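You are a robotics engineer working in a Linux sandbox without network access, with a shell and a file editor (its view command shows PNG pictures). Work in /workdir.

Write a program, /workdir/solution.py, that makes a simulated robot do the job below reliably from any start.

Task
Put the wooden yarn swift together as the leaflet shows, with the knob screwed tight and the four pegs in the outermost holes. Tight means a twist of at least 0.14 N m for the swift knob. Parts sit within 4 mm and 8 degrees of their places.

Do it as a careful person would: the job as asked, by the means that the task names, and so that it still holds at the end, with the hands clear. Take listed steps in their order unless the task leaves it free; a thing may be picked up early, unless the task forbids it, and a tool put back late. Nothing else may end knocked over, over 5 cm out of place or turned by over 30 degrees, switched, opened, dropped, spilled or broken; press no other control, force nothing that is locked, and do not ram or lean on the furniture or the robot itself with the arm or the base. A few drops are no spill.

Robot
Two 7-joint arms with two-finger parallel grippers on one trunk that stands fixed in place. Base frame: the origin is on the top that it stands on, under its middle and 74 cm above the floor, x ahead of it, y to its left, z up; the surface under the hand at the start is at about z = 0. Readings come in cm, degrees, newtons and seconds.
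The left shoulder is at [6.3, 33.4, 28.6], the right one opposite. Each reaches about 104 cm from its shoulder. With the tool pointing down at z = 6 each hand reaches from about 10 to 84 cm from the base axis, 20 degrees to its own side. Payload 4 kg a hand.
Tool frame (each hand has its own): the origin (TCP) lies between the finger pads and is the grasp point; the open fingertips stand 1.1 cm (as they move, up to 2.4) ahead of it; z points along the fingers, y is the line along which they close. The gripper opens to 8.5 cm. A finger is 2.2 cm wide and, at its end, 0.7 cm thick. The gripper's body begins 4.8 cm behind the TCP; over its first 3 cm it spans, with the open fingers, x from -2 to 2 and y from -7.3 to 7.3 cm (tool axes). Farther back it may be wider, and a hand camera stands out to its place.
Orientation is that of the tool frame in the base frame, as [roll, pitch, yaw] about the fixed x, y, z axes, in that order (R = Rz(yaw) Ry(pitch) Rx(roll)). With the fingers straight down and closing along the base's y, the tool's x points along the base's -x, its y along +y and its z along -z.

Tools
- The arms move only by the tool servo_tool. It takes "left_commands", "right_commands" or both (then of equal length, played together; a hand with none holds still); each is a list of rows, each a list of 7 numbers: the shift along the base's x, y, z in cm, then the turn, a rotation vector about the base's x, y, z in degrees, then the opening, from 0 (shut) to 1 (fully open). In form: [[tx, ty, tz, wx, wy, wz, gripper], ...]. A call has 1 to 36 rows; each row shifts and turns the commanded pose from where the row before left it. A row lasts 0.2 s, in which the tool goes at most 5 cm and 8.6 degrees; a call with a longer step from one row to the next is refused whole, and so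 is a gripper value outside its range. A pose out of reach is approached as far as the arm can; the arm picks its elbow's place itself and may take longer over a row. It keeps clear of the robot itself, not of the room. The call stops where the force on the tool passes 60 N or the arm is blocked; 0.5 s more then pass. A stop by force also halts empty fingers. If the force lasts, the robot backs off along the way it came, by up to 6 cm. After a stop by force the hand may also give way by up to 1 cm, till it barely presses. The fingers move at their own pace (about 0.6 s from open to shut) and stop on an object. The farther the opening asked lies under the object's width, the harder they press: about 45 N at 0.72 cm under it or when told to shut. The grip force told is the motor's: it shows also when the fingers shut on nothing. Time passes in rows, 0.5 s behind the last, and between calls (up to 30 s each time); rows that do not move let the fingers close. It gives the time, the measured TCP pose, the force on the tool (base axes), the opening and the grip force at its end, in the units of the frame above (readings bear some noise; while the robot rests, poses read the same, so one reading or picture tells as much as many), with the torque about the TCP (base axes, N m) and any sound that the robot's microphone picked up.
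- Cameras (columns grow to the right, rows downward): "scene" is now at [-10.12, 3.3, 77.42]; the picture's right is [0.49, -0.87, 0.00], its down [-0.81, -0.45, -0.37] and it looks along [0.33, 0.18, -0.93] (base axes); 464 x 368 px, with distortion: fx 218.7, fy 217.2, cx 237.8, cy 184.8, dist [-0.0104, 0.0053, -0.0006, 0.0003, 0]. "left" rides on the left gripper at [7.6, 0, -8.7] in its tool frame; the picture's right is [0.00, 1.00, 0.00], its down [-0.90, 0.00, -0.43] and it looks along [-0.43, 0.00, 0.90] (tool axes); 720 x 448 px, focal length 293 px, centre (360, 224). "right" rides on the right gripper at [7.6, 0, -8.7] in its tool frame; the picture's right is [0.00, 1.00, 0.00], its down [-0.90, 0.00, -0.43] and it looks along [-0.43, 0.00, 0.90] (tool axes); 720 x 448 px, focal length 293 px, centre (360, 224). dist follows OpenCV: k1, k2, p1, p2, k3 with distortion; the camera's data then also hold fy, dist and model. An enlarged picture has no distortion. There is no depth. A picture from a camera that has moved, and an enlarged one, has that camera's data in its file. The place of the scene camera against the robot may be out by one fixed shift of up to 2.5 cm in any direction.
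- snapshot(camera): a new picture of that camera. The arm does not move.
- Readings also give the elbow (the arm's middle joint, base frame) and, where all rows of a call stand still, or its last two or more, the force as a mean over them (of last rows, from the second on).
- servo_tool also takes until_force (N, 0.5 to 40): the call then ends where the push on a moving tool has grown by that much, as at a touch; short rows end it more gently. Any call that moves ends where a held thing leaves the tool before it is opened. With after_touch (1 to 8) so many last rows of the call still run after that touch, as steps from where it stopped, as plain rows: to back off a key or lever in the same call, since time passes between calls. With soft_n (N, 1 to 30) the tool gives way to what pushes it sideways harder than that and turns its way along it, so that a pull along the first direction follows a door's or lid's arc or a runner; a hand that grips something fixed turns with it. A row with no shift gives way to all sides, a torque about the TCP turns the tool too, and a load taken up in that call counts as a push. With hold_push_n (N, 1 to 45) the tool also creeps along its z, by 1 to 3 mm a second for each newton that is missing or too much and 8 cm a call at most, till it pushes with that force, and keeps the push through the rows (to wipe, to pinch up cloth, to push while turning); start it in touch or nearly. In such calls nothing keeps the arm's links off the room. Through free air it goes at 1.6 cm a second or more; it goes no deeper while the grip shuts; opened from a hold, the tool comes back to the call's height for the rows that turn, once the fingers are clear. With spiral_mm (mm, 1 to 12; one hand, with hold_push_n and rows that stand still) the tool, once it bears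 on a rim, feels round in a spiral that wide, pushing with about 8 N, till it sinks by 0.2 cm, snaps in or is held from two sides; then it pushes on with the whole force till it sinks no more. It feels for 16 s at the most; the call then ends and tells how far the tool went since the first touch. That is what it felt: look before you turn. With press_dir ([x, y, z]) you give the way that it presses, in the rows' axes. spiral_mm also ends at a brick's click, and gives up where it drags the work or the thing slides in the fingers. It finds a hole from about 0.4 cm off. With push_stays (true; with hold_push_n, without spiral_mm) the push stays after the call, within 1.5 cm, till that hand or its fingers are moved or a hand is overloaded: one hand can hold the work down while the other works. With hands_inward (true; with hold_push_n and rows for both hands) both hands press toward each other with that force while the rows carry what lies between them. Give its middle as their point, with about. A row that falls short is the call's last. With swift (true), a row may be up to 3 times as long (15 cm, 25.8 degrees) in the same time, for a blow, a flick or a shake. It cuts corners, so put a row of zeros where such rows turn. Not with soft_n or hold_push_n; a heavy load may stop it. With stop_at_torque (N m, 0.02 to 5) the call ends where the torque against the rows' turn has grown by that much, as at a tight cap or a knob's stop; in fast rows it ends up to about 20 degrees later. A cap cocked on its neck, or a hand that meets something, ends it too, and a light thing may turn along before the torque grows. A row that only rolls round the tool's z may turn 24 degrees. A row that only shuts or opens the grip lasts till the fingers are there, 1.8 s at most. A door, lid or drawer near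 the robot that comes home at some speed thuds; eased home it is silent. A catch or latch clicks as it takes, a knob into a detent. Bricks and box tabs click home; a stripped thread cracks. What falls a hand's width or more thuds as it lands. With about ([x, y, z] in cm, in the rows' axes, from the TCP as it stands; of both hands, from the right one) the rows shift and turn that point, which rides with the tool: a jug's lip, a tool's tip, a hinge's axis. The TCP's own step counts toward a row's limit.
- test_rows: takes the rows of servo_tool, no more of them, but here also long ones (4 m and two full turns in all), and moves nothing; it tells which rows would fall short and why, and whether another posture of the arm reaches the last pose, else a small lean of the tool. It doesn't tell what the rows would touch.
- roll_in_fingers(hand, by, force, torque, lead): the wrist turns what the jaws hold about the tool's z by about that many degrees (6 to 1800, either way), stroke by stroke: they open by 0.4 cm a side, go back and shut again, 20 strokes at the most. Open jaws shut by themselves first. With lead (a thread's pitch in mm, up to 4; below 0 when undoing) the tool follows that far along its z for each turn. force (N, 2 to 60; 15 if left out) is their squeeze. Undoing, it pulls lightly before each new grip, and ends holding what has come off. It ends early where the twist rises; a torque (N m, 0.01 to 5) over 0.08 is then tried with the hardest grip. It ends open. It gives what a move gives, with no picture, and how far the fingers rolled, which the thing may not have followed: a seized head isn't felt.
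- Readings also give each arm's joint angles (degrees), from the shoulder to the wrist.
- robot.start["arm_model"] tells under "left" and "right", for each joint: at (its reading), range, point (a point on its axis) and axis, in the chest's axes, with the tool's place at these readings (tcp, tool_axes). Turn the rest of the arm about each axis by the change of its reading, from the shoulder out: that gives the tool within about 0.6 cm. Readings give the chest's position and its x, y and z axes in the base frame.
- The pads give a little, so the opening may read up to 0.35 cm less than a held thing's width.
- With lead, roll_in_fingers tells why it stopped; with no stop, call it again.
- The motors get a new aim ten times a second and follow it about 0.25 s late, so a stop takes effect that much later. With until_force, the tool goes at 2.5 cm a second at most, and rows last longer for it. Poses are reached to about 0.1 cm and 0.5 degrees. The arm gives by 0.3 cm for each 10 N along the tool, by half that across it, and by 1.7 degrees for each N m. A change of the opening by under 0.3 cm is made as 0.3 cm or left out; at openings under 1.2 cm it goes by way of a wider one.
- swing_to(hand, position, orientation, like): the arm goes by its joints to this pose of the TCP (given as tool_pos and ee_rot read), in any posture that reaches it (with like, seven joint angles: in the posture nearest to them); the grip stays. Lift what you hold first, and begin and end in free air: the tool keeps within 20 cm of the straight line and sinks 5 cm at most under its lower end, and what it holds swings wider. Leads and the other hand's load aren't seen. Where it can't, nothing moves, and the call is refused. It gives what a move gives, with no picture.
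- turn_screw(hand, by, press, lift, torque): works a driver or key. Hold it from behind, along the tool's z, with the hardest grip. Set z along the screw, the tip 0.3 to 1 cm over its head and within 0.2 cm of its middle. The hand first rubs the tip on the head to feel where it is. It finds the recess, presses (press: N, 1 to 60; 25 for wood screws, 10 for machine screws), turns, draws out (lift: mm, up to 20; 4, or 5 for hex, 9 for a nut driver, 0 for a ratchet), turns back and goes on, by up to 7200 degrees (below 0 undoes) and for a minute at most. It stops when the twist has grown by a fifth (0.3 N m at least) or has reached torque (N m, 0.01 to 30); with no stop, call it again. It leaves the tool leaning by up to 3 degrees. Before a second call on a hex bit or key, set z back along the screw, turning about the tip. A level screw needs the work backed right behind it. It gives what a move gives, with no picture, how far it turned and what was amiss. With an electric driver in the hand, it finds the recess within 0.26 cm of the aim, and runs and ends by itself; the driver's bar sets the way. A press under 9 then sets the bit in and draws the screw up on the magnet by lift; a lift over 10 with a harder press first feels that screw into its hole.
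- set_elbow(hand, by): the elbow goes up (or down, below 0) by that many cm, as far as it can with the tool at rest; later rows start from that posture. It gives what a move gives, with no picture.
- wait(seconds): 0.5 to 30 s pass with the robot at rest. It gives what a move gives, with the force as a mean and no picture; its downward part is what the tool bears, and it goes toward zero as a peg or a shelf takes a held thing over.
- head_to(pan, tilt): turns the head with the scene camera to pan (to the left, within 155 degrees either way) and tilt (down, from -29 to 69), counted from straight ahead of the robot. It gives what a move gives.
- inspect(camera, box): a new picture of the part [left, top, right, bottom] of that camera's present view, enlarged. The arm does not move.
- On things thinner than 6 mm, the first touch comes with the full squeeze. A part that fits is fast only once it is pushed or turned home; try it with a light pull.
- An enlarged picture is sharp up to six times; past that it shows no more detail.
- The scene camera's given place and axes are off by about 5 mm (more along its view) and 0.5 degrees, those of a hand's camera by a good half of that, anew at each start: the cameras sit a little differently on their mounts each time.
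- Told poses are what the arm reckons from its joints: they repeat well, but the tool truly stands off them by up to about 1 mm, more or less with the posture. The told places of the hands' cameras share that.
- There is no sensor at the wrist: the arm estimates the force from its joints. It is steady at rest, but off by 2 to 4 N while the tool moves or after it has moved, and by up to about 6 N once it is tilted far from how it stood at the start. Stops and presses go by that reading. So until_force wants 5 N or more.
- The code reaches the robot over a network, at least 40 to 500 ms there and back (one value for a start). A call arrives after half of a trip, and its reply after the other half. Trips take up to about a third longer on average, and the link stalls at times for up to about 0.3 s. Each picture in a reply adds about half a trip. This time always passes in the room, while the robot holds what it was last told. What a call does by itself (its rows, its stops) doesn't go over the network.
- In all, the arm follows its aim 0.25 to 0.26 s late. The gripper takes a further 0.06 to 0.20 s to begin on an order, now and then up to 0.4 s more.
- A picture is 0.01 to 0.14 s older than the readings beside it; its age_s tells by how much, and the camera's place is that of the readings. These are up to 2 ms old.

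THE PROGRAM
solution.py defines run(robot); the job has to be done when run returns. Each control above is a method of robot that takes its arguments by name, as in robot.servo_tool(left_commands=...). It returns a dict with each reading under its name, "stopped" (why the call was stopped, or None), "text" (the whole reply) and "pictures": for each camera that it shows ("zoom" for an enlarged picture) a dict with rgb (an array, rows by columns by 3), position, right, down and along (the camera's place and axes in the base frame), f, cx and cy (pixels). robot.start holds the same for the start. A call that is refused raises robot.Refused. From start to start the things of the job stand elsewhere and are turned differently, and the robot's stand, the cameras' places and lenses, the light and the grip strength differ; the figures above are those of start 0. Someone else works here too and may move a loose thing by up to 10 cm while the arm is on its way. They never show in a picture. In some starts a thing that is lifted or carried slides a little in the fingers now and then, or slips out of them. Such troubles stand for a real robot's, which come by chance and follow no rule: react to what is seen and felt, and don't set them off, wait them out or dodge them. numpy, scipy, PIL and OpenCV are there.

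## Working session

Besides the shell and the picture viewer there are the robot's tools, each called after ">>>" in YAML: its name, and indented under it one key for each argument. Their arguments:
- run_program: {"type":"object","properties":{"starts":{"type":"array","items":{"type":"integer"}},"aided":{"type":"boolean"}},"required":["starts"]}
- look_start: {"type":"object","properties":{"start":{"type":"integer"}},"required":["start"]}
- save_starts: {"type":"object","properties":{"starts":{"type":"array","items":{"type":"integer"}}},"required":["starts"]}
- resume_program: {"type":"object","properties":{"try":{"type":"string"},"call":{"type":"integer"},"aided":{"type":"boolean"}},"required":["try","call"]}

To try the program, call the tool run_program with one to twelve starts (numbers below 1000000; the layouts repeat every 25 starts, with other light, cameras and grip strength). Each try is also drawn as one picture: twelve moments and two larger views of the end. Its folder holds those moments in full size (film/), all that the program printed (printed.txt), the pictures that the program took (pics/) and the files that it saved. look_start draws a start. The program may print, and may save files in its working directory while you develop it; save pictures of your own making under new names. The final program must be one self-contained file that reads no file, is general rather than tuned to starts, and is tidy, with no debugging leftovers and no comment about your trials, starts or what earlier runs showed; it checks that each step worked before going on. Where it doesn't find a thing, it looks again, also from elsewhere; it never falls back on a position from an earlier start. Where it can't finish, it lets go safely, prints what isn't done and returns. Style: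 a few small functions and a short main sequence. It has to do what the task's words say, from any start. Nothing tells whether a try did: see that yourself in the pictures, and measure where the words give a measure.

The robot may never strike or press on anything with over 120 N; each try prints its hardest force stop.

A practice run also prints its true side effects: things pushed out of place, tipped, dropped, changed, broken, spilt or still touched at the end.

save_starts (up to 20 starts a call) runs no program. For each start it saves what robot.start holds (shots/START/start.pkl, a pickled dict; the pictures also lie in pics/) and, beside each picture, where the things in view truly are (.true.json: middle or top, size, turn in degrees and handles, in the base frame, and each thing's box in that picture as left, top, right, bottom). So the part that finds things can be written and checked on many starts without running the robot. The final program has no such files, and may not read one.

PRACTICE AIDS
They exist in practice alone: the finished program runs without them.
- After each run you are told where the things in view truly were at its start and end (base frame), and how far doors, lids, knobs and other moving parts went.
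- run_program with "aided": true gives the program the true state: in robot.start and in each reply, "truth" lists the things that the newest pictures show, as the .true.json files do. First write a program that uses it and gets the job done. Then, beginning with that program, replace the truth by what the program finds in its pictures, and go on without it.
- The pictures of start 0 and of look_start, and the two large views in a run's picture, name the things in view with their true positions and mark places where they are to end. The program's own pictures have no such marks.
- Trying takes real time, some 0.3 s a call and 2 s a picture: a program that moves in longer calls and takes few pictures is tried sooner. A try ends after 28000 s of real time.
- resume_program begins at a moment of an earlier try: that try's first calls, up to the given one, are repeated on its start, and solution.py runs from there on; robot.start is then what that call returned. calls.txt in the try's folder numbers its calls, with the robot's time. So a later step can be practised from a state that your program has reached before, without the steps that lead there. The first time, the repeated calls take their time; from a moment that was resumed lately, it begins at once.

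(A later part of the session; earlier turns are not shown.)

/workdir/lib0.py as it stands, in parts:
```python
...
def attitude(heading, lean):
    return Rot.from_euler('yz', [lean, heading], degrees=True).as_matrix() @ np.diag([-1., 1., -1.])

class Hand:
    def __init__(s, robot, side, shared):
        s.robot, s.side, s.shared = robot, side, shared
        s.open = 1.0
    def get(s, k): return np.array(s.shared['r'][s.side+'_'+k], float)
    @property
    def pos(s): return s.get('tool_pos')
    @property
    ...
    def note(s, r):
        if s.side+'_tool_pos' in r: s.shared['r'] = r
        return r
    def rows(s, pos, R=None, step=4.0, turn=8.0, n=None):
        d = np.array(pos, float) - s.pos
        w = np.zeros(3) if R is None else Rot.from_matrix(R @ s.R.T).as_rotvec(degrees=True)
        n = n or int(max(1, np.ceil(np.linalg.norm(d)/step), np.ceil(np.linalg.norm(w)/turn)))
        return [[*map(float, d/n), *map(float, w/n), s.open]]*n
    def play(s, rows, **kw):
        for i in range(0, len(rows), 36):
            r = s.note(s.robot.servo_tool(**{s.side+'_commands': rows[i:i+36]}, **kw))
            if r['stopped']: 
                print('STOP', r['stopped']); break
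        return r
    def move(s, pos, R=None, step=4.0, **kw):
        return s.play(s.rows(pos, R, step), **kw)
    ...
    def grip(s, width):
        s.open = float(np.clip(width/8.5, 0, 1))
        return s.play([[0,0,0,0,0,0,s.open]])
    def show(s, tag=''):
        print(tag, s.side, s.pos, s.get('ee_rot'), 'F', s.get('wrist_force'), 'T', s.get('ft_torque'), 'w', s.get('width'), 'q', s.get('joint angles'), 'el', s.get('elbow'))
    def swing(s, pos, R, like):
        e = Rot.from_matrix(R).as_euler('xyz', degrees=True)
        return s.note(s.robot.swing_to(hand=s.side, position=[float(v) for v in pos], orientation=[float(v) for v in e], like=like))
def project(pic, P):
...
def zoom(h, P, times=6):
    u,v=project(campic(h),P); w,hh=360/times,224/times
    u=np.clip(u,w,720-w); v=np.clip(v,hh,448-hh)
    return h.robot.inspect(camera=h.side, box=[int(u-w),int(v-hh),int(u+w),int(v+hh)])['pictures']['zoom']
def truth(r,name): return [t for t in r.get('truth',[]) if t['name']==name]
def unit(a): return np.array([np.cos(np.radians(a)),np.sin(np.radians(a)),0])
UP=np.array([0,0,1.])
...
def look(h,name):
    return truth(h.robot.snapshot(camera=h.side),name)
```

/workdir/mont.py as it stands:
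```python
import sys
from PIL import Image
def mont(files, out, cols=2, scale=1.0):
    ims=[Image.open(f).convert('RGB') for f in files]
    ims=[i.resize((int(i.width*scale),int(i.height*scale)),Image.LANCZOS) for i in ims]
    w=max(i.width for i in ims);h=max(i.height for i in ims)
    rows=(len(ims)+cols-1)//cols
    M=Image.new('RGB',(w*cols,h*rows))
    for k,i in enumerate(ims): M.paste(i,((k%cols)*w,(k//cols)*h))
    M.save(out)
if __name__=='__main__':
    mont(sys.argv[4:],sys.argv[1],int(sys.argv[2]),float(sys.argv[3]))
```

```bash
cd /workdir; cat runs/006*/printed.txt | cut -c1-200 | head -30
```

```text
wait [0.04 0.04 0.05] [-0.186 -0.2    0.075] [-11.5  36.4 -62.5 121.1  18.   57.2 118.2] [ 0.3 -0.2  1. ]
wait [0.04 0.04 0.05] [-0.186 -0.2    0.075] [-11.5  36.4 -62.5 121.1  18.   57.2 118.2] [ 0.3 -0.1  1.1]
[0, 0, 0] 1 0 {} [ 0.07 -0.06  0.05] [-0.186 -0.2    0.075] [-11.3  36.4 -62.4 120.9  18.   57.3 118.1] [0.4 0.1 1.2]
[0, 0, 0] 1 0 {} [ 0.06 -0.06  0.04] [-0.186 -0.2    0.075] [-11.3  36.5 -62.4 120.9  18.   57.2 118.1] [0.2 0.1 0.9]
[0, 0, 0] 1 0 {} [ 0.07 -0.06  0.05] [-0.186 -0.2    0.075] [-11.3  36.5 -62.4 120.9  18.   57.2 118.1] [ 0.2 -0.1  0.9]
[0.02, 0, 0] 1 0 {} [ 0.04 -0.06  0.05] [-0.186 -0.2    0.075] [-11.3  36.5 -62.4 120.9  18.   57.2 118.1] [0.3 0.  0.9]
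[0.02, 0, 0] 1 0 {} [ 0.02 -0.06  0.05] [-0.186 -0.2    0.075] [-11.3  36.5 -62.4 120.9  18.   57.2 118.1] [0.5 0.  0.8]
[0.02, 0, 0] 1 0 {} [ 0.12 -0.01  0.05] [-0.186 -0.2    0.075] [-11.5  36.5 -62.4 120.8  18.1  57.3 118.2] [0.1 0.  0.8]
[0.02, 0, 0] 1 0 {} [ 0.09 -0.02  0.04] [-0.186 -0.2    0.075] [-11.4  36.5 -62.4 120.8  18.1  57.3 118.2] [0.  0.  0.8]
[0.02, 0, 0] 1 0 {} [ 0.08 -0.02  0.04] [-0.186 -0.2    0.075] [-11.4  36.5 -62.4 120.8  18.1  57.3 118.2] [0.1 0.  1. ]
[0, 0.05, 0] 1 0 {} [ 0.08 -0.07  0.04] [-0.186 -0.2    0.075] [-11.4  36.5 -62.4 120.8  18.1  57.3 118.2] [ 0.2 -0.1  0.9]
[0, 0.05, 0] 1 0 {} [ 0.04 -0.02  0.07] [-0.186 -0.2    0.075] [-11.6  36.4 -62.5 121.   18.1  57.3 118.3] [ 0.3 -0.3  0.9]
[0, 0.05, 0] 1 0 {} [ 0.05 -0.07  0.07] [-0.186 -0.2    0.075] [-11.6  36.4 -62.5 121.   18.1  57.3 118.3] [ 0.1 -0.4  1. ]
[0, 0.05, 0] 1 0 {} [ 0.08 -0.    0.04] [-0.186 -0.2    0.075] [-11.9  36.5 -62.5 121.   18.1  57.3 118.5] [ 0.1 -0.5  1. ]
[0, 0, -0.3] 1 0 {} [0.12 0.03 0.  ] [-0.186 -0.2    0.075] [-11.5  36.9 -62.  121.2  18.6  56.8 118.2] [ 0.2 -0.4  1.5]
[0, 0, -0.3] 1 0 {} [ 0.1   0.01 -0.02] [-0.186 -0.2    0.075] [-11.2  37.2 -61.6 121.5  18.9  56.3 118. ] [ 0.  -0.1  2. ]
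[0, 0, -0.3] 1 0 {} [ 0.1  -0.   -0.01] [-0.186 -0.2   -0.025] [-10.9  37.5 -61.3 121.7  19.3  55.7 117.8] [ 0.  -0.2  1.6]
[0, 0, -0.3] 1 0 {} [ 0.01 -0.02 -0.04] [-0.186 -0.1   -0.025] [-10.4  37.9 -60.9 121.9  19.6  55.2 117.5] [0.2 0.  1.4]
[0, 0, 1.2] 3 0 {} [ 0.09 -0.04  0.01] [-0.186 -0.2    0.075] [-11.8  36.5 -62.5 121.   18.2  57.2 118.3] [ 0.4 -0.3  0.9]
[0, 0, -1.2] 3 0 {} [-0.01 -0.02 -0.03] [-0.186 -0.1   -0.025] [-10.5  37.9 -61.  121.9  19.6  55.2 117.5] [1.  0.8 1.3]
[0, 0, 1.2] 3 0 {} [ 0.09 -0.02  0.  ] [-0.186 -0.2    0.075] [-11.8  36.6 -62.5 121.1  18.3  57.2 118.2] [0.4 0.5 0.1]
[0, 0, -1.2] 3 0 {} [ 0.03 -0.04  0.02] [-0.186 -0.1   -0.025] [-10.5  37.9 -61.1 121.9  19.6  55.3 117.4] [0.5 1.2 1. ]
[0, 0, 1.2] 3 5 {} [ 0.08 -0.03  0.  ] [-0.186 -0.2    0.075] [-11.8  36.6 -62.6 121.   18.3  57.3 118.2] [0.6 2.  0.7]
[0, 0, -1.2] 3 5 {} [ 0.11 -0.01  0.03] [-0.186 -0.2    0.075] [-10.7  37.9 -61.1 121.8  19.7  55.4 117.5] [0.  0.5 1.4]
[0, 0, 1.2] 3 5 {} [ 0.06 -0.02  0.02] [-0.186 -0.2    0.075] [-11.5  36.1 -61.9 121.1  17.7  57.1 119. ] [0.1 1.1 0. ]
[0, 0, -1.2] 3 5 {} [ 0.08 -0.04  0.02] [-0.186 -0.2    0.075] [-10.3  37.4 -60.4 121.9  19.1  55.1 118.2] [0.  1.  0.7]
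[0, 0, 1.2] 12 0 {} [ 0.05 -0.02 -0.05] [-0.186 -0.2    0.075] [-11.4  36.2 -61.9 121.1  17.8  57.  118.9] [-0.1  0.2 -0.4]
[0, 0, -1.2] 12 0 {} [ 0.06 -0.05  0.  ] [-0.186 -0.1   -0.025] [-10.2  37.5 -60.4 121.9  19.2  55.1 118.1] [0.2 0.2 0.8]
[0, 0, 1.2] 12 0 {} [ 0.1  -0.06  0.03] [-0.186 -0.2    0.075] [-11.5  36.2 -62.  121.   17.8  57.2 118.8] [0.6 0.8 0.3]
[0, 0, -1.2] 12 0 {} [ 0.08  0.01 -0.01] [-0.186 -0.2    0.075] [-10.4  37.6 -60.5 121.9  19.2  55.2 118.1] [0.7 1.2 0.5]
```

```bash
cd /workdir; python3 - <<'EOF'
s=open('lib0.py').read()
s=s.replace("""        s.open = 1.0
""","""        s.open = 1.0
        s.sync()
    def sync(s): s.cp, s.cR = s.pos, s.R
""")
s=s.replace("d = np.array(pos, float) - s.pos","d = np.array(pos, float) - s.cp").replace("R @ s.R.T).as_rotvec(degrees=True)\n        n","R @ s.cR.T).as_rotvec(degrees=True)\n        n")
s=s.replace("""            if r['stopped']: 
                print('STOP', r['stopped']); break
""","""            for w in rows[i:i+36]:
                s.cp = s.cp + w[:3]; s.cR = Rot.from_rotvec(w[3:6],degrees=True).as_matrix() @ s.cR
            if r['stopped']: 
                s.sync(); print('STOP', r['stopped'][:110]); break
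            if np.linalg.norm(s.cp-s.pos)>.3: print('SHORT',np.round(s.pos-s.cp,2), r['text'].split('head pan')[1][20:200])
""")
s=s.replace("""        return s.note(s.robot.swing_to(hand=s.side, position=[float(v) for v in pos], orientation=[float(v) for v in e], like=like))""","""        r = s.note(s.robot.swing_to(hand=s.side, position=[float(v) for v in pos], orientation=[float(v) for v in e], like=like)); s.cp,s.cR=np.array(pos,float),R; return r""")
s=s.replace(", 'el', s.get('elbow')","")
s+='''
def brief(ts): return [(t['name'],t['centre'],t['yaw'],t['tilt']) for t in ts]
'''
open('lib0.py','w').write(s)
EOF
cat > exp.py <<'EOF'
def put(h,pos,R,drop,force=8):
    h.move(pos,R); h.show('hover'); print('  err',h.pos-pos)
    zoom(h,h.pos+h.R@[3,0,0],2)
    r=h.move(pos-drop*UP,R,step=.4,until_force=force); h.show('down'); print('  short by',h.pos-(pos-drop*UP), r['text'].split('head pan')[1][20:200])
PATH=[(28,54,45),(25,35,62),(20,22,55),(19,18,25)]
def bar(L,t,heading_to,stud,bottom_to,off,roof):
    c=np.array(t['centre']); H=t['size'][2]; W=t['size'][1]; yaw=t['yaw']
    R=attitude(yaw,22); g=c+off*unit(yaw)+(2.85-H/2)*UP
    L.open=(W+1.8)/8.5
    L.move(g+10*UP,R); L.move(g,R,step=2); L.grip(0); L.show('grip')
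    d=R.T@(c-H/2*UP-g)
    L.move(g+11*UP,R); print(brief(look(L,t['name'])))
    path=PATH+([(19,14,0),(20,9,-55),(19,12,heading_to)] if heading_to<-45 else [])
    for x,y,a in path:
        L.move(np.array([x,y,14.8])+off*unit(a),attitude(a,22))
    R2=attitude(heading_to,22)
    p=np.array([*stud[:2],8.2-roof])-R2@d
    L.move([*p[:2],14.8],R2); print(brief(look(L,t['name'])))
    put(L,p,R2,8.2-roof-bottom_to+.2)
    print(brief(look(L,t['name'])),brief(look(L,'swift foot')))
    L.grip(W+1.8); L.move(L.pos+10*UP); print(brief(look(L,t['name'])))
    L.move([27,20,18],attitude(0,22)); L.move([30,42,16],attitude(10,22))
def ring(h,name,stud,bottom_to,below):
    h.move([18,-10,20],attitude(45,37))
    t=look(h,name)[0]; c=np.array(t['centre']); H=t['size'][2]; W=t['size'][1]
    R=attitude(45,37); g=c+.7*unit(45)+(below-H/2)*UP
    h.open=(W+1.6)/8.5
    h.move([*g[:2],16],R); h.move(g+3*UP,R); h.move(g,R,step=1); h.grip(0); h.show('grip')
    d=R.T@(c-H/2*UP-g)
    h.move([*g[:2],15],R); print(brief(look(h,name)))
    p=np.array([*stud[:2],8.2])-R@d
    h.move([18,-5,15],R); h.move(p+2*UP,R)
    put(h,p,R,8.2-bottom_to+.1)
    print(brief(look(h,name)))
    h.grip(W+1.6); h.move(h.pos+8*UP); print(brief(look(h,name)))
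    h.move([22,-14,20],R)
def run(robot):
    np.set_printoptions(precision=2,suppress=True,linewidth=200)
    sh={'r':robot.start}
    L,Rr=Hand(robot,'left',sh),Hand(robot,'right',sh)
    L.move([*L.pos[:2],39]); Rr.move([*Rr.pos[:2],39])
    L.swing([30,42,36],attitude(25,15),[-60,35,-55,105,35,75,150])
    Rr.swing([26,-20,34],attitude(30,15),[10,35,-50,105,25,70,140])
    L.move([26,42,24],attitude(10,25.5))
    r=robot.snapshot(camera='left')
    cf=truth(r,'cross foot')[0]; a1,a2=truth(r,'swift arm'); f=truth(r,'swift foot')[0]
    bar(L,cf,f['yaw']+90,f['centre'],0,5,1.1)
    f=truth(robot.snapshot(camera='scene'),'swift foot')[0]; print(f)
    ring(Rr,'wooden collar',f['centre'],2.2,2.75)
    ring(Rr,'nylon washer',f['centre'],4.4,2.0)
    Rr.move([26,-25,24],attitude(30,20))
    bar(L,a1,f['yaw'],f['centre'],4.9,4.6,0)
    bar(L,a2,f['yaw']+90,f['centre'],4.9,4.6,.9)
EOF
cat lib0.py exp.py > solution.py
```

```text
(no output)
```

>>> run_program:
  starts: [12]
  aided: true

```text
start 12: the program crashed; ended at 54 s after 28 calls; force stops 0; side effects: none; picture: runs/007_start12/film.png
truly, at the start (base frame, cm): swift foot middle [16.3, 14.7, 3.9], turned -92.0 degrees; cross foot middle [19.2, 44.0, 1.9], turned 2.0 degrees; swift arm middle [18.9, 51.0, 1.7], turned 2.0 degrees; swift arm middle [18.7, 57.6, 1.7], turned 2.0 degrees; wooden collar middle [10.3, -8.3, 3.2], turned -103.0 degrees; nylon washer middle [9.5, -16.3, 3.2], turned -103.0 degrees; yarn peg middle [22.5, -11.1, 5.6], turned -103.0 degrees; yarn peg middle [27.8, -12.3, 5.6], turned -103.0 degrees; yarn peg middle [20.7, -18.9, 5.6], turned -103.0 degrees; yarn peg middle [26.0, -20.1, 5.6], turned -103.0 degrees; swift knob middle [16.5, -10.2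, 3.0], turned -103.0 degrees; yarn swift leaflet middle [52.7, 13.7, 13.3], turned -77.0 degrees; long parts board middle [19.0, 50.6, 0.4], turned -88.0 degrees; peg rack board middle [17.7, -14.1, 1.5], turned -103.0 degrees
truly, at the end (base frame, cm): 
grip left [24.16 44.16  3.61] [-180.   -21.9 -178.1] F [ 0.9 -0.4 -0.3] T [ 0.17  0.01 -0.11] w 4.39 q [-58.2  50.5 -53.8 129.5  51.7  56.6 142.1]
[('cross foot', [19.2, 43.9, 12.9], 2.0, 180)]
[('cross foot', [16.3, 14.7, 13.1], -2.0, 180)]
hover left [21.22 14.48  9.84] [-180.   -22.2  178.1] F [ 1.6  0.5 -2.8] T [-0.09  0.18 -0.01] w 4.39 q [ -6.5  42.5 -60.6 125.2  25.6  50.2 110.9]
  err [-0.08 -0.05 -0.11]
down left [21.26 14.51  2.8 ] [180.  -22.3 178. ] F [1.2 0.6 1.3] T [-0.05  0.12  0.06] w 4.39 q [  0.7  50.5 -49.6 127.8  35.5  39.  106.1]
  short by [-0.04 -0.02  0.15] 
[('cross foot', [16.2, 14.7, 1.1], -2.0, 180)] [('swift foot', [16.3, 14.7, 3.9], -92.0, 0)]
[]
Traceback (most recent call last):
  File "solution.py", line 119, in run
    f=truth(robot.snapshot(camera='scene'),'swift foot')[0]; print(f)
      ~~~~~~~~~~~~~~~~~~~~~~~~~~~~~~~~~~~~~~~~~~~~~~~~~~^^^
IndexError: list index out of range
```

```bash
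cd /workdir; cat runs/007*/printed.txt | cut -c1-220 | head -62
```

```text
grip left [24.16 44.16  3.61] [-180.   -21.9 -178.1] F [ 0.9 -0.4 -0.3] T [ 0.17  0.01 -0.11] w 4.39 q [-58.2  50.5 -53.8 129.5  51.7  56.6 142.1]
[('cross foot', [19.2, 43.9, 12.9], 2.0, 180)]
[('cross foot', [16.3, 14.7, 13.1], -2.0, 180)]
hover left [21.22 14.48  9.84] [-180.   -22.2  178.1] F [ 1.6  0.5 -2.8] T [-0.09  0.18 -0.01] w 4.39 q [ -6.5  42.5 -60.6 125.2  25.6  50.2 110.9]
  err [-0.08 -0.05 -0.11]
down left [21.26 14.51  2.8 ] [180.  -22.3 178. ] F [1.2 0.6 1.3] T [-0.05  0.12  0.06] w 4.39 q [  0.7  50.5 -49.6 127.8  35.5  39.  106.1]
  short by [-0.04 -0.02  0.15] 
[('cross foot', [16.2, 14.7, 1.1], -2.0, 180)] [('swift foot', [16.3, 14.7, 3.9], -92.0, 0)]
[]
Traceback (most recent call last):
  File "solution.py", line 119, in run
    f=truth(robot.snapshot(camera='scene'),'swift foot')[0]; print(f)
      ~~~~~~~~~~~~~~~~~~~~~~~~~~~~~~~~~~~~~~~~~~~~~~~~~~^^^
IndexError: list index out of range
```

View /workdir/runs/007_start12/film.png

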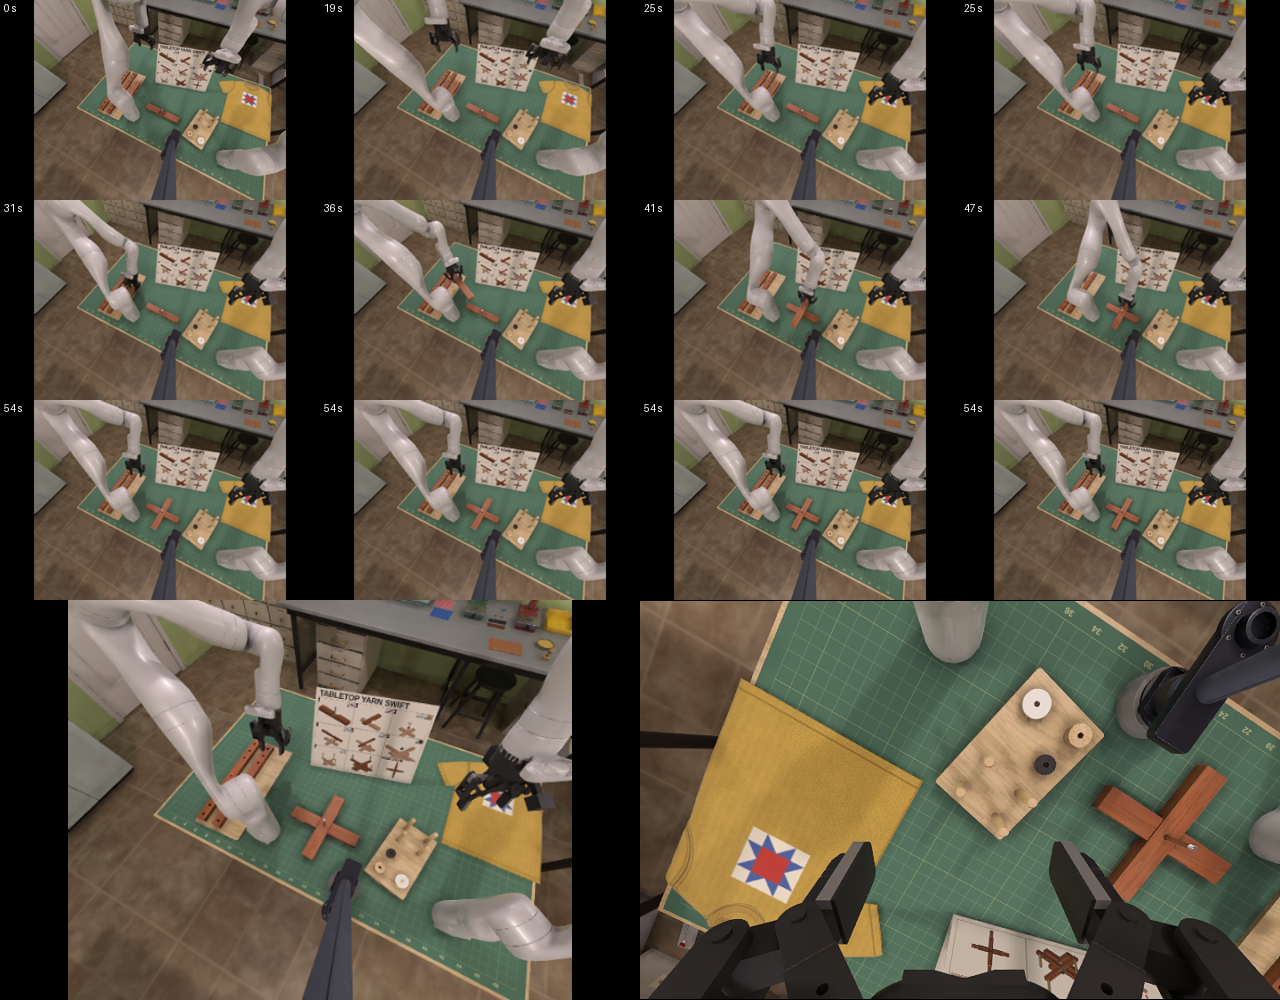

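```bash
cd /workdir; P=runs/007_start12/pics; ls $P | tr '\n' ' '; cat runs/007_start12/calls.txt | tail -12; python3 mont.py /tmp/a.png 2 0.9 $(ls $P/*.png | tail -6 | head -4)
```

```text
000_left.json 000_left.png 000_right.json 000_right.png 000_scene.json 000_scene.png 008_left.json 008_left.png 014_left.json 014_left.png 021_left.json 021_left.png 024_zoom.json 024_zoom.png 026_left.json 026_left.png 027_left.json 027_left.png 031_left.json 031_left.png 035_scene.json 035_scene.png 17 40.3 s snapshot
18 41.5 s servo_tool
19 41.7 s inspect
20 46.2 s servo_tool
21 46.4 s snapshot
22 46.7 s snapshot
23 48.5 s servo_tool
24 49.7 s servo_tool
25 49.9 s snapshot
26 51.2 s servo_tool
27 53.9 s servo_tool
28 54.1 s snapshot
```

View /tmp/a.png

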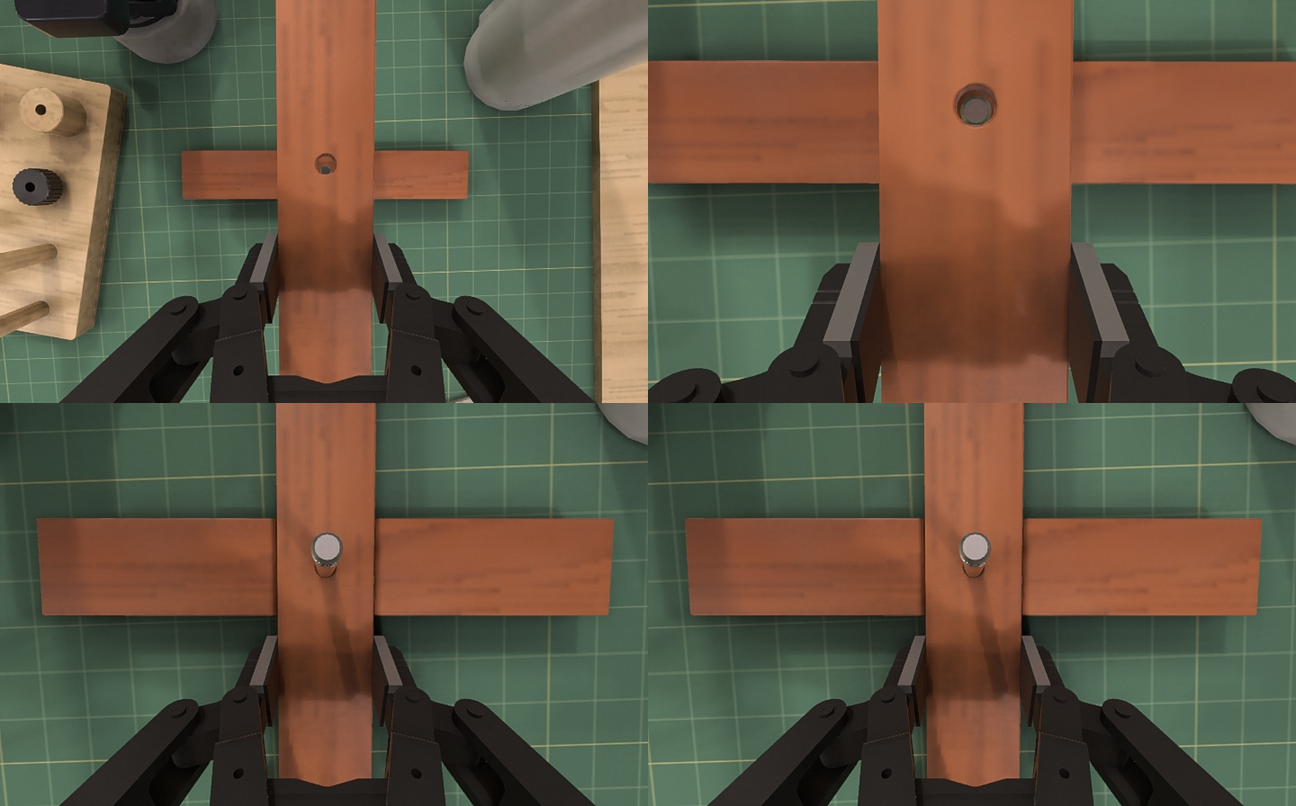

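```bash
cd /workdir; python3 - <<'EOF'
s=open('exp.py').read()
s=s.replace("; print(brief(look(L,t['name'])))","; L.robot.snapshot(camera='left')").replace("    print(brief(look(L,t['name'])),brief(look(L,'swift foot')))\n","    L.robot.snapshot(camera='left')\n")
s=s.replace("def ring(h,name,","def ring(h,t,").replace("t=look(h,name)[0]; ","").replace("print(brief(look(h,name)))","h.robot.snapshot(camera=h.side)")
s=s.replace("    f=truth(robot.snapshot(camera='scene'),'swift foot')[0]; print(f)\n","")
s=s.replace("ring(Rr,'wooden collar'","ring(Rr,truth(robot.start,'wooden collar')[0]").replace("ring(Rr,'nylon washer'","ring(Rr,truth(robot.start,'nylon washer')[0]")
s+='''    robot.snapshot(camera='scene')
'''
open('exp.py','w').write(s)
EOF
cat lib0.py exp.py > solution.py
```

```text
(no output)
```

>>> run_program:
  starts: [12]
  aided: true

```text
start 12: the program ran to its end; ended at 154 s after 105 calls; force stops 0; side effects: none; picture: runs/008_start12/film.png
truly, at the start (base frame, cm): swift foot middle [16.3, 14.7, 3.9], turned -92.0 degrees; cross foot middle [19.2, 44.0, 1.9], turned 2.0 degrees; swift arm middle [18.9, 51.0, 1.7], turned 2.0 degrees; swift arm middle [18.7, 57.6, 1.7], turned 2.0 degrees; wooden collar middle [10.3, -8.3, 3.2], turned -103.0 degrees; nylon washer middle [9.5, -16.3, 3.2], turned -103.0 degrees; yarn peg middle [22.5, -11.1, 5.6], turned -103.0 degrees; yarn peg middle [27.8, -12.3, 5.6], turned -103.0 degrees; yarn peg middle [20.7, -18.9, 5.6], turned -103.0 degrees; yarn peg middle [26.0, -20.1, 5.6], turned -103.0 degrees; swift knob middle [16.5, -10.2, 3.0], turned -103.0 degrees; yarn swift leaflet middle [52.7, 13.7, 13.3], turned -77.0 degrees; long parts board middle [19.0, 50.6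, 0.4], turned -88.0 degrees; peg rack board middle [17.7, -14.1, 1.5], turned -103.0 degrees
truly, at the end (base frame, cm): swift foot middle [16.2, 14.7, 3.9], turned -92.0 degrees; cross foot middle [16.2, 14.7, 1.1], turned -2.0 degrees; swift arm middle [16.2, 14.6, 3.6], turned -91.0 degrees; swift arm middle [16.2, 14.6, 3.6], turned -2.0 degrees; wooden collar middle [22.9, 21.8, 1.7], turned -6.0 degrees; yarn peg middle [22.5, -11.1, 5.6], turned -103.0 degrees; yarn peg middle [27.8, -12.3, 5.6], turned -103.0 degrees; yarn peg middle [20.7, -18.9, 5.6], turned -103.0 degrees; yarn peg middle [26.0, -20.1, 5.6], turned -103.0 degrees; swift knob middle [16.5, -10.2, 3.0], turned -103.0 degrees; long parts board middle [19.0, 50.6, 0.4], turned -88.0 degrees; peg rack board middle [17.7, -14.1, 1.5], turned -103.0 degrees; yarn swift leaflet middle [52.7, 13.7, 13.3], turned -77.0 degrees; yellow t-shirt middle [52.1, -42.2, -0.1], its own corners (two of the hem, then the upper outer ends) [[28.9, -25.9, 0.2], [28.9, -59.2, 0.2], [63.3, -60.4, -8.7], [63.6, -17.3, 0.3]], the middle of its top edge [72.4, -42.5, 0.2], 100% lying open
-135.1] F [ 2.9  1.3 -0.5] T [-0.34  0.29  0.34] w 3.33 q [ 30.4  62.4 -56.2 109.9  29.4  65.9 122.2]
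hover right [16.82 15.18 10.93] [-180.   -36.9 -134.9] F [ 0.8  2.2 -0.5] T [-0.49 -0.07  0.42] w 3.33 q [ 51.2  72.1 -55.9  50.7  27.  102.9 132.7]
  err [ 0.03 -0.01 -0.02]
STOP stopped in row 4 (right hand): the force on the tool changed by as much as was asked; the commanded pose now l
down right [16.84 15.21 10.49] [ 179.9  -36.9 -134.9] F [ 2.1  2.8 -0.2] T [-0.51  0.11  0.4 ] w 3.33 q [ 51.2  72.4 -55.7  50.8  27.1 102.5 132.9]
  short by [0.05 0.02 5.64] 
stopped in row 4 (right hand): the force on the tool changed by as much as was asked; the commanded pose now lies on the row's line, as far along as the tool got
grip right [  9.98 -15.83   4.94] [-179.8  -37.2 -135.1] F [ 2.3  2.6 -0.8] T [-0.49  0.52  0.51] w 4.39 q [ 24.1  58.3 -54.8 124.1  31.2  57.5 122.1]
hover right [16.78 15.28 10.27] [-179.8  -37.3 -135. ] F [ 1.5  1.6 -0.3] T [-0.35  0.27  0.27] w 4.39 q [ 51.7  72.7 -55.   50.2  26.6 102.8 133.2]
  err [-0.01  0.09  0.07]
down right [16.76 15.22  6.31] [-179.8  -37.3 -135. ] F [ 2.2  2.  -0.3] T [-0.37  0.29  0.4 ] w 4.39 q [ 51.6  75.6 -53.8  51.3  27.9  99.2 134.1]
  short by [-0.03  0.03  0.01] 
grip left [23.44 51.17  3.69] [ 179.8  -22.3 -178. ] F [ 2.3 -0.7 -0.6] T [ 0.09  0.26 -0.03] w 3.4 q [-69.4  52.8 -55.2 124.6  55.4  63.3 152.2]
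hover left [16.02 10.13 11.08] [179.9 -22.3  88.1] F [ 1.3  0.  -0.1] T [-0.14  0.28  0.16] w 3.4 q [ 29.   53.  -74.2 119.   46.   78.2 142.1]
  err [-0.12  0.03  0.03]
down left [15.99 10.15  7.51] [179.9 -22.3  88.1] F [ 2.5  0.1 -0.1] T [-0.15  0.35  0.26] w 3.4 q [ 31.2  56.7 -70.  120.7  50.6  74.5 139.4]
  short by [-0.15  0.05 -0.04] 
grip left [23.17 57.78  3.62] [-180.   -22.1 -178. ] F [ 0.3  0.3 -0.6] T [-0.09  0.13 -0.08] w 3.4 q [-80.1  59.5 -62.  117.5  61.2  74.  159. ]
hover left [20.77 14.58 10.07] [180.  -22.3 178.2] F [ 1.2 -0.8 -2.5] T [ 0.05  0.18 -0.13] w 3.4 q [ -9.2  45.8 -66.7 125.8  30.3  52.4 104.2]
  err [-0.13  0.04 -0.08]
STOP stopped in row 6 (left hand): the force on the tool changed by as much as was asked; the commanded pose now li
down left [20.78 14.57  8.58] [-179.9  -22.3  178.2] F [ 0.7 -0.8 -2.5] T [ 0.1   0.15 -0.2 ] w 3.4 q [ -7.6  47.4 -64.3 126.6  32.5  50.1 103.2]
  short by [-0.12  0.03  1.03] 
stopped in row 6 (left hand): the force on the tool changed by as much as was asked; the commanded pose now lies on the row's line, as far along as the tool got
```

```bash
cd /workdir; head -14 runs/008*/printed.txt | cut -c1-220; tail -2 runs/008*/calls.txt
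```

```text
grip left [24.16 44.16  3.61] [-180.   -21.9 -178.1] F [ 0.9 -0.4 -0.3] T [ 0.17  0.01 -0.11] w 4.39 q [-58.2  50.5 -53.8 129.5  51.7  56.6 142.1]
hover left [21.21 14.54  9.88] [-180.   -22.2  178.1] F [ 1.2  0.3 -2.8] T [-0.05  0.12 -0.03] w 4.39 q [ -6.6  42.4 -60.6 125.3  25.5  50.2 111. ]
  err [-0.09  0.01 -0.07]
down left [21.26 14.53  2.8 ] [180.  -22.1 178. ] F [1.9 1.1 2.3] T [0.   0.02 0.05] w 4.39 q [  0.7  50.3 -49.6 127.9  35.6  38.9 106. ]
  short by [-0.04  0.    0.15] 
grip right [10.78 -7.83  4.82] [-179.8  -37.2 -135.1] F [ 2.9  1.3 -0.5] T [-0.34  0.29  0.34] w 3.33 q [ 30.4  62.4 -56.2 109.9  29.4  65.9 122.2]
hover right [16.82 15.18 10.93] [-180.   -36.9 -134.9] F [ 0.8  2.2 -0.5] T [-0.49 -0.07  0.42] w 3.33 q [ 51.2  72.1 -55.9  50.7  27.  102.9 132.7]
  err [ 0.03 -0.01 -0.02]
STOP stopped in row 4 (right hand): the force on the tool changed by as much as was asked; the commanded pose now l
down right [16.84 15.21 10.49] [ 179.9  -36.9 -134.9] F [ 2.1  2.8 -0.2] T [-0.51  0.11  0.4 ] w 3.33 q [ 51.2  72.4 -55.7  50.8  27.1 102.5 132.9]
  short by [0.05 0.02 5.64] 
stopped in row 4 (right hand): the force on the tool changed by as much as was asked; the commanded pose now lies on the row's line, as far along as the tool got
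grip right [  9.98 -15.83   4.94] [-179.8  -37.2 -135.1] F [ 2.3  2.6 -0.8] T [-0.49  0.52  0.51] w 4.39 q [ 24.1  58.3 -54.8 124.1  31.2  57.5 122.1]
hover right [16.78 15.28 10.27] [-179.8  -37.3 -135. ] F [ 1.5  1.6 -0.3] T [-0.35  0.27  0.27] w 4.39 q [ 51.7  72.7 -55.   50.2  26.6 102.8 133.2]
104 154.0 s servo_tool
105 154.2 s snapshot
```

```bash
cd /workdir; P=runs/008_start12/pics; ls $P/*.png | xargs -n1 basename | tr '\n' ' '; python3 mont.py /tmp/a.png 4 0.6 $(ls $P/*.png | tail -n +10 | grep -v scene | head -16)
```

```text
000_left.png 000_right.png 000_scene.png 008_left.png 014_left.png 021_left.png 024_zoom.png 026_left.png 030_left.png 041_right.png 046_zoom.png 048_right.png 052_right.png 062_right.png 066_zoom.png 069_right.png 072_right.png 081_left.png 092_left.png 094_zoom.png 097_left.png 100_left.png 109_left.png 116_left.png 118_zoom.png 120_left.png 123_left.png 127_scene.png 
```

View /tmp/a.png

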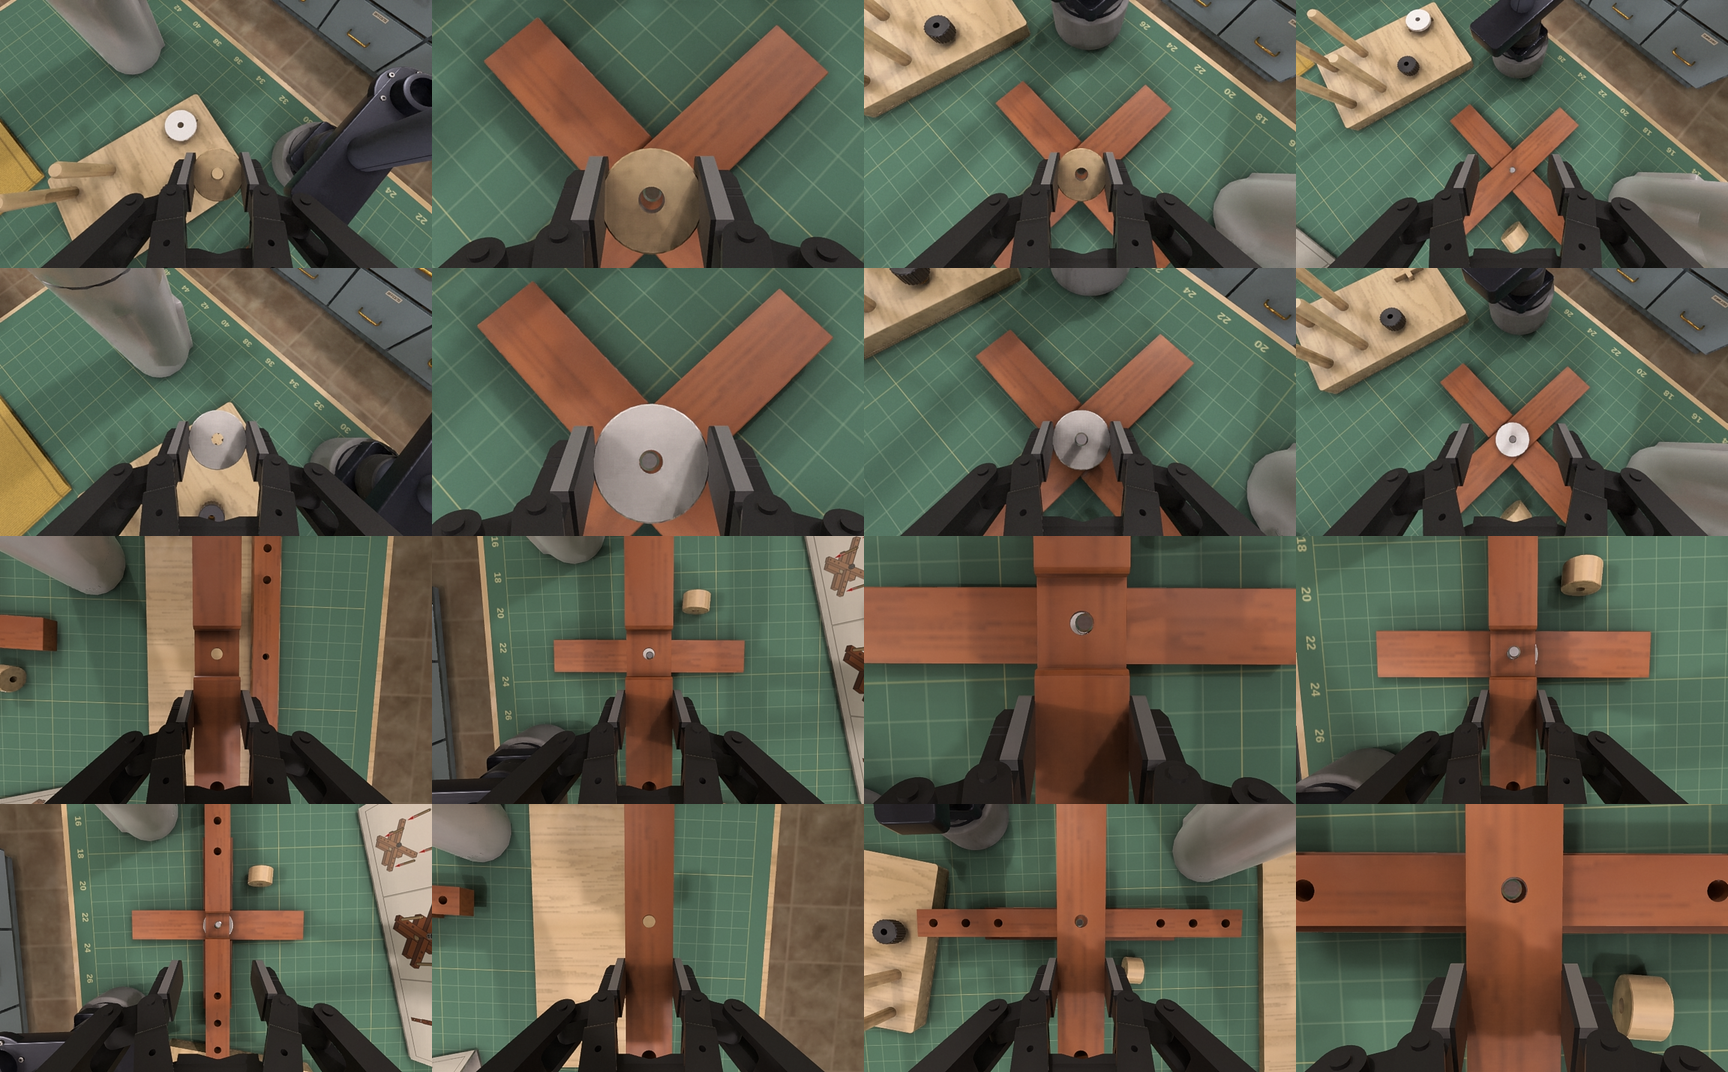

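```bash
cd /workdir
cat > exp.py <<'EOF'
import pickle
LV=[([26,50,26],20,22),([27,32,22],90,15),([27,20,24],-10,22),([28,26,13],30,25)]
RV=[([22,-12,26],45,20),([27,5,26],90,10),([27,-3,24],-10,15),([28,2,14],30,25)]
def trial(h,name,k,known,heading,lean,off,below,shift,roll=0):
    def fresh():
        r=h.robot.snapshot(camera=h.side); ts=truth(r,name)
        return ts
    t=known[name][k]; 
    for attempt in range(2):
        c=np.array(t['centre']); H=t['size'][2] if name!='swift foot' else 2.2; W=t['size'][1]
        a=t['yaw'] if heading is None else heading
        R=Rot.from_euler('x',roll,degrees=True).as_matrix()@attitude(a,lean); g=np.array([*c[:2],t['foot_top_z'][0]+below])+off*unit(a)
        h.open=(W+1.7)/8.5
        h.move([*g[:2],17],R); h.move([*g[:2],g[2]+(5 if name!='yarn peg' else 6)],R)
        ts=fresh()
        if not ts: print('no truth',name); break
        t2=min(ts,key=lambda q:np.linalg.norm(np.array(q['centre'])-c))
        if np.linalg.norm(np.array(t2['centre'])-c)<.5: break
        print('MOVED',name,t['centre'],t['yaw'],'->',t2['centre'],t2['yaw'],'clock',h.shared['r']['clock']); h.move([*g[:2],17]); return
    r=h.move(g,R,step=2,until_force=10)
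    if r['stopped']: print('blocked',name); h.move([*g[:2],17]); return
    h.grip(0); w=h.get('width'); t0=h.shared['r']['clock']
    for p in (g+11*UP,g+11*UP+shift,g+11*UP):
        r=h.move(p,R)
        if r['stopped']: print('LOST',name,k,'after',round(r['clock']-t0,1),'s at',h.pos-g,brief(fresh())); h.grip(8); h.move([*g[:2],17]); return
    ts=fresh()
    if ts:
        t2=max(ts,key=lambda q:q['centre'][2]); e=np.array(t2['centre'])-c-11*UP
        if np.linalg.norm(e)>.25 or abs(t2['tilt']-t['tilt'])>1 or roll: print('SLID',name,k,e,t['tilt'],t2['tilt'],t2['yaw']-t['yaw'],w,h.get('width'))
    h.move(g+2*UP,R); h.move(g,R,step=.5,until_force=8); h.grip(W+1.7); h.move([*g[:2],17])
def run(robot):
    np.set_printoptions(precision=2,suppress=True,linewidth=200)
    sh={'r':robot.start}
    L,Rr=Hand(robot,'left',sh),Hand(robot,'right',sh)
    L.move([*L.pos[:2],39]); Rr.move([*Rr.pos[:2],39])
    L.swing([30,42,36],attitude(25,15),[-60,35,-55,105,35,75,150])
    Rr.swing([26,-25,34],attitude(30,15),[10,35,-50,105,25,70,140])
    out={}; known={}
    def learn(r):
        for n in set(t['name'] for t in r.get('truth',[])):
            if len(truth(r,n))>=len(known.get(n,[])): known[n]=truth(r,n)
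    learn(robot.start); out['truth0']=dict(known)
    for h,V,park in ((L,LV,([30,50,26],20,22)),(Rr,RV,([22,-14,26],45,20))):
        for i,(p,a,l) in enumerate(V):
            h.move(p,attitude(a,l)); r=robot.snapshot(camera=h.side); learn(r); out[h.side,i]=(r['pictures'][h.side],r.get('truth'))
        h.move(park[0],attitude(*park[1:]))
    for i,(p,a,l) in enumerate([([22,-14,26],45,20),([27,-17,24],0,20),([17,-16,24],20,25)]):
        Rr.move(p,attitude(a,l)); out['rack',i]=(zoom(Rr,[17,-16,6],1.6),None)
    pickle.dump(out,open('survey.pkl','wb'))
    try:
        trial(Rr,'wooden collar',0,known,45,37,.7,2.75,[8,6,0])
        trial(Rr,'nylon washer',0,known,45,37,.7,2.0,[8,6,0])
        trial(Rr,'swift knob',0,known,0,0,0,2.75,[8,6,0],roll=-8)
        trial(Rr,'yarn peg',1,known,0,20,.5,8.5,[2,10,0])
        Rr.move([26,-25,26],attitude(30,15))
        trial(L,'cross foot',0,known,None,22,5,2.85,[4,4,0])
        trial(L,'swift arm',0,known,None,22,4.6,2.85,[4,4,0])
        trial(L,'swift arm',1,known,None,22,4.6,2.85,[4,4,0])
        L.move([27,20,22],attitude(0,22))
        trial(L,'swift foot',0,known,None,22,5.5,2.85,[4,0,0])
    except (KeyError,IndexError) as e: print('unknown',e)
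EOF
cat lib0.py exp.py > solution.py
```

```text
(no output)
```

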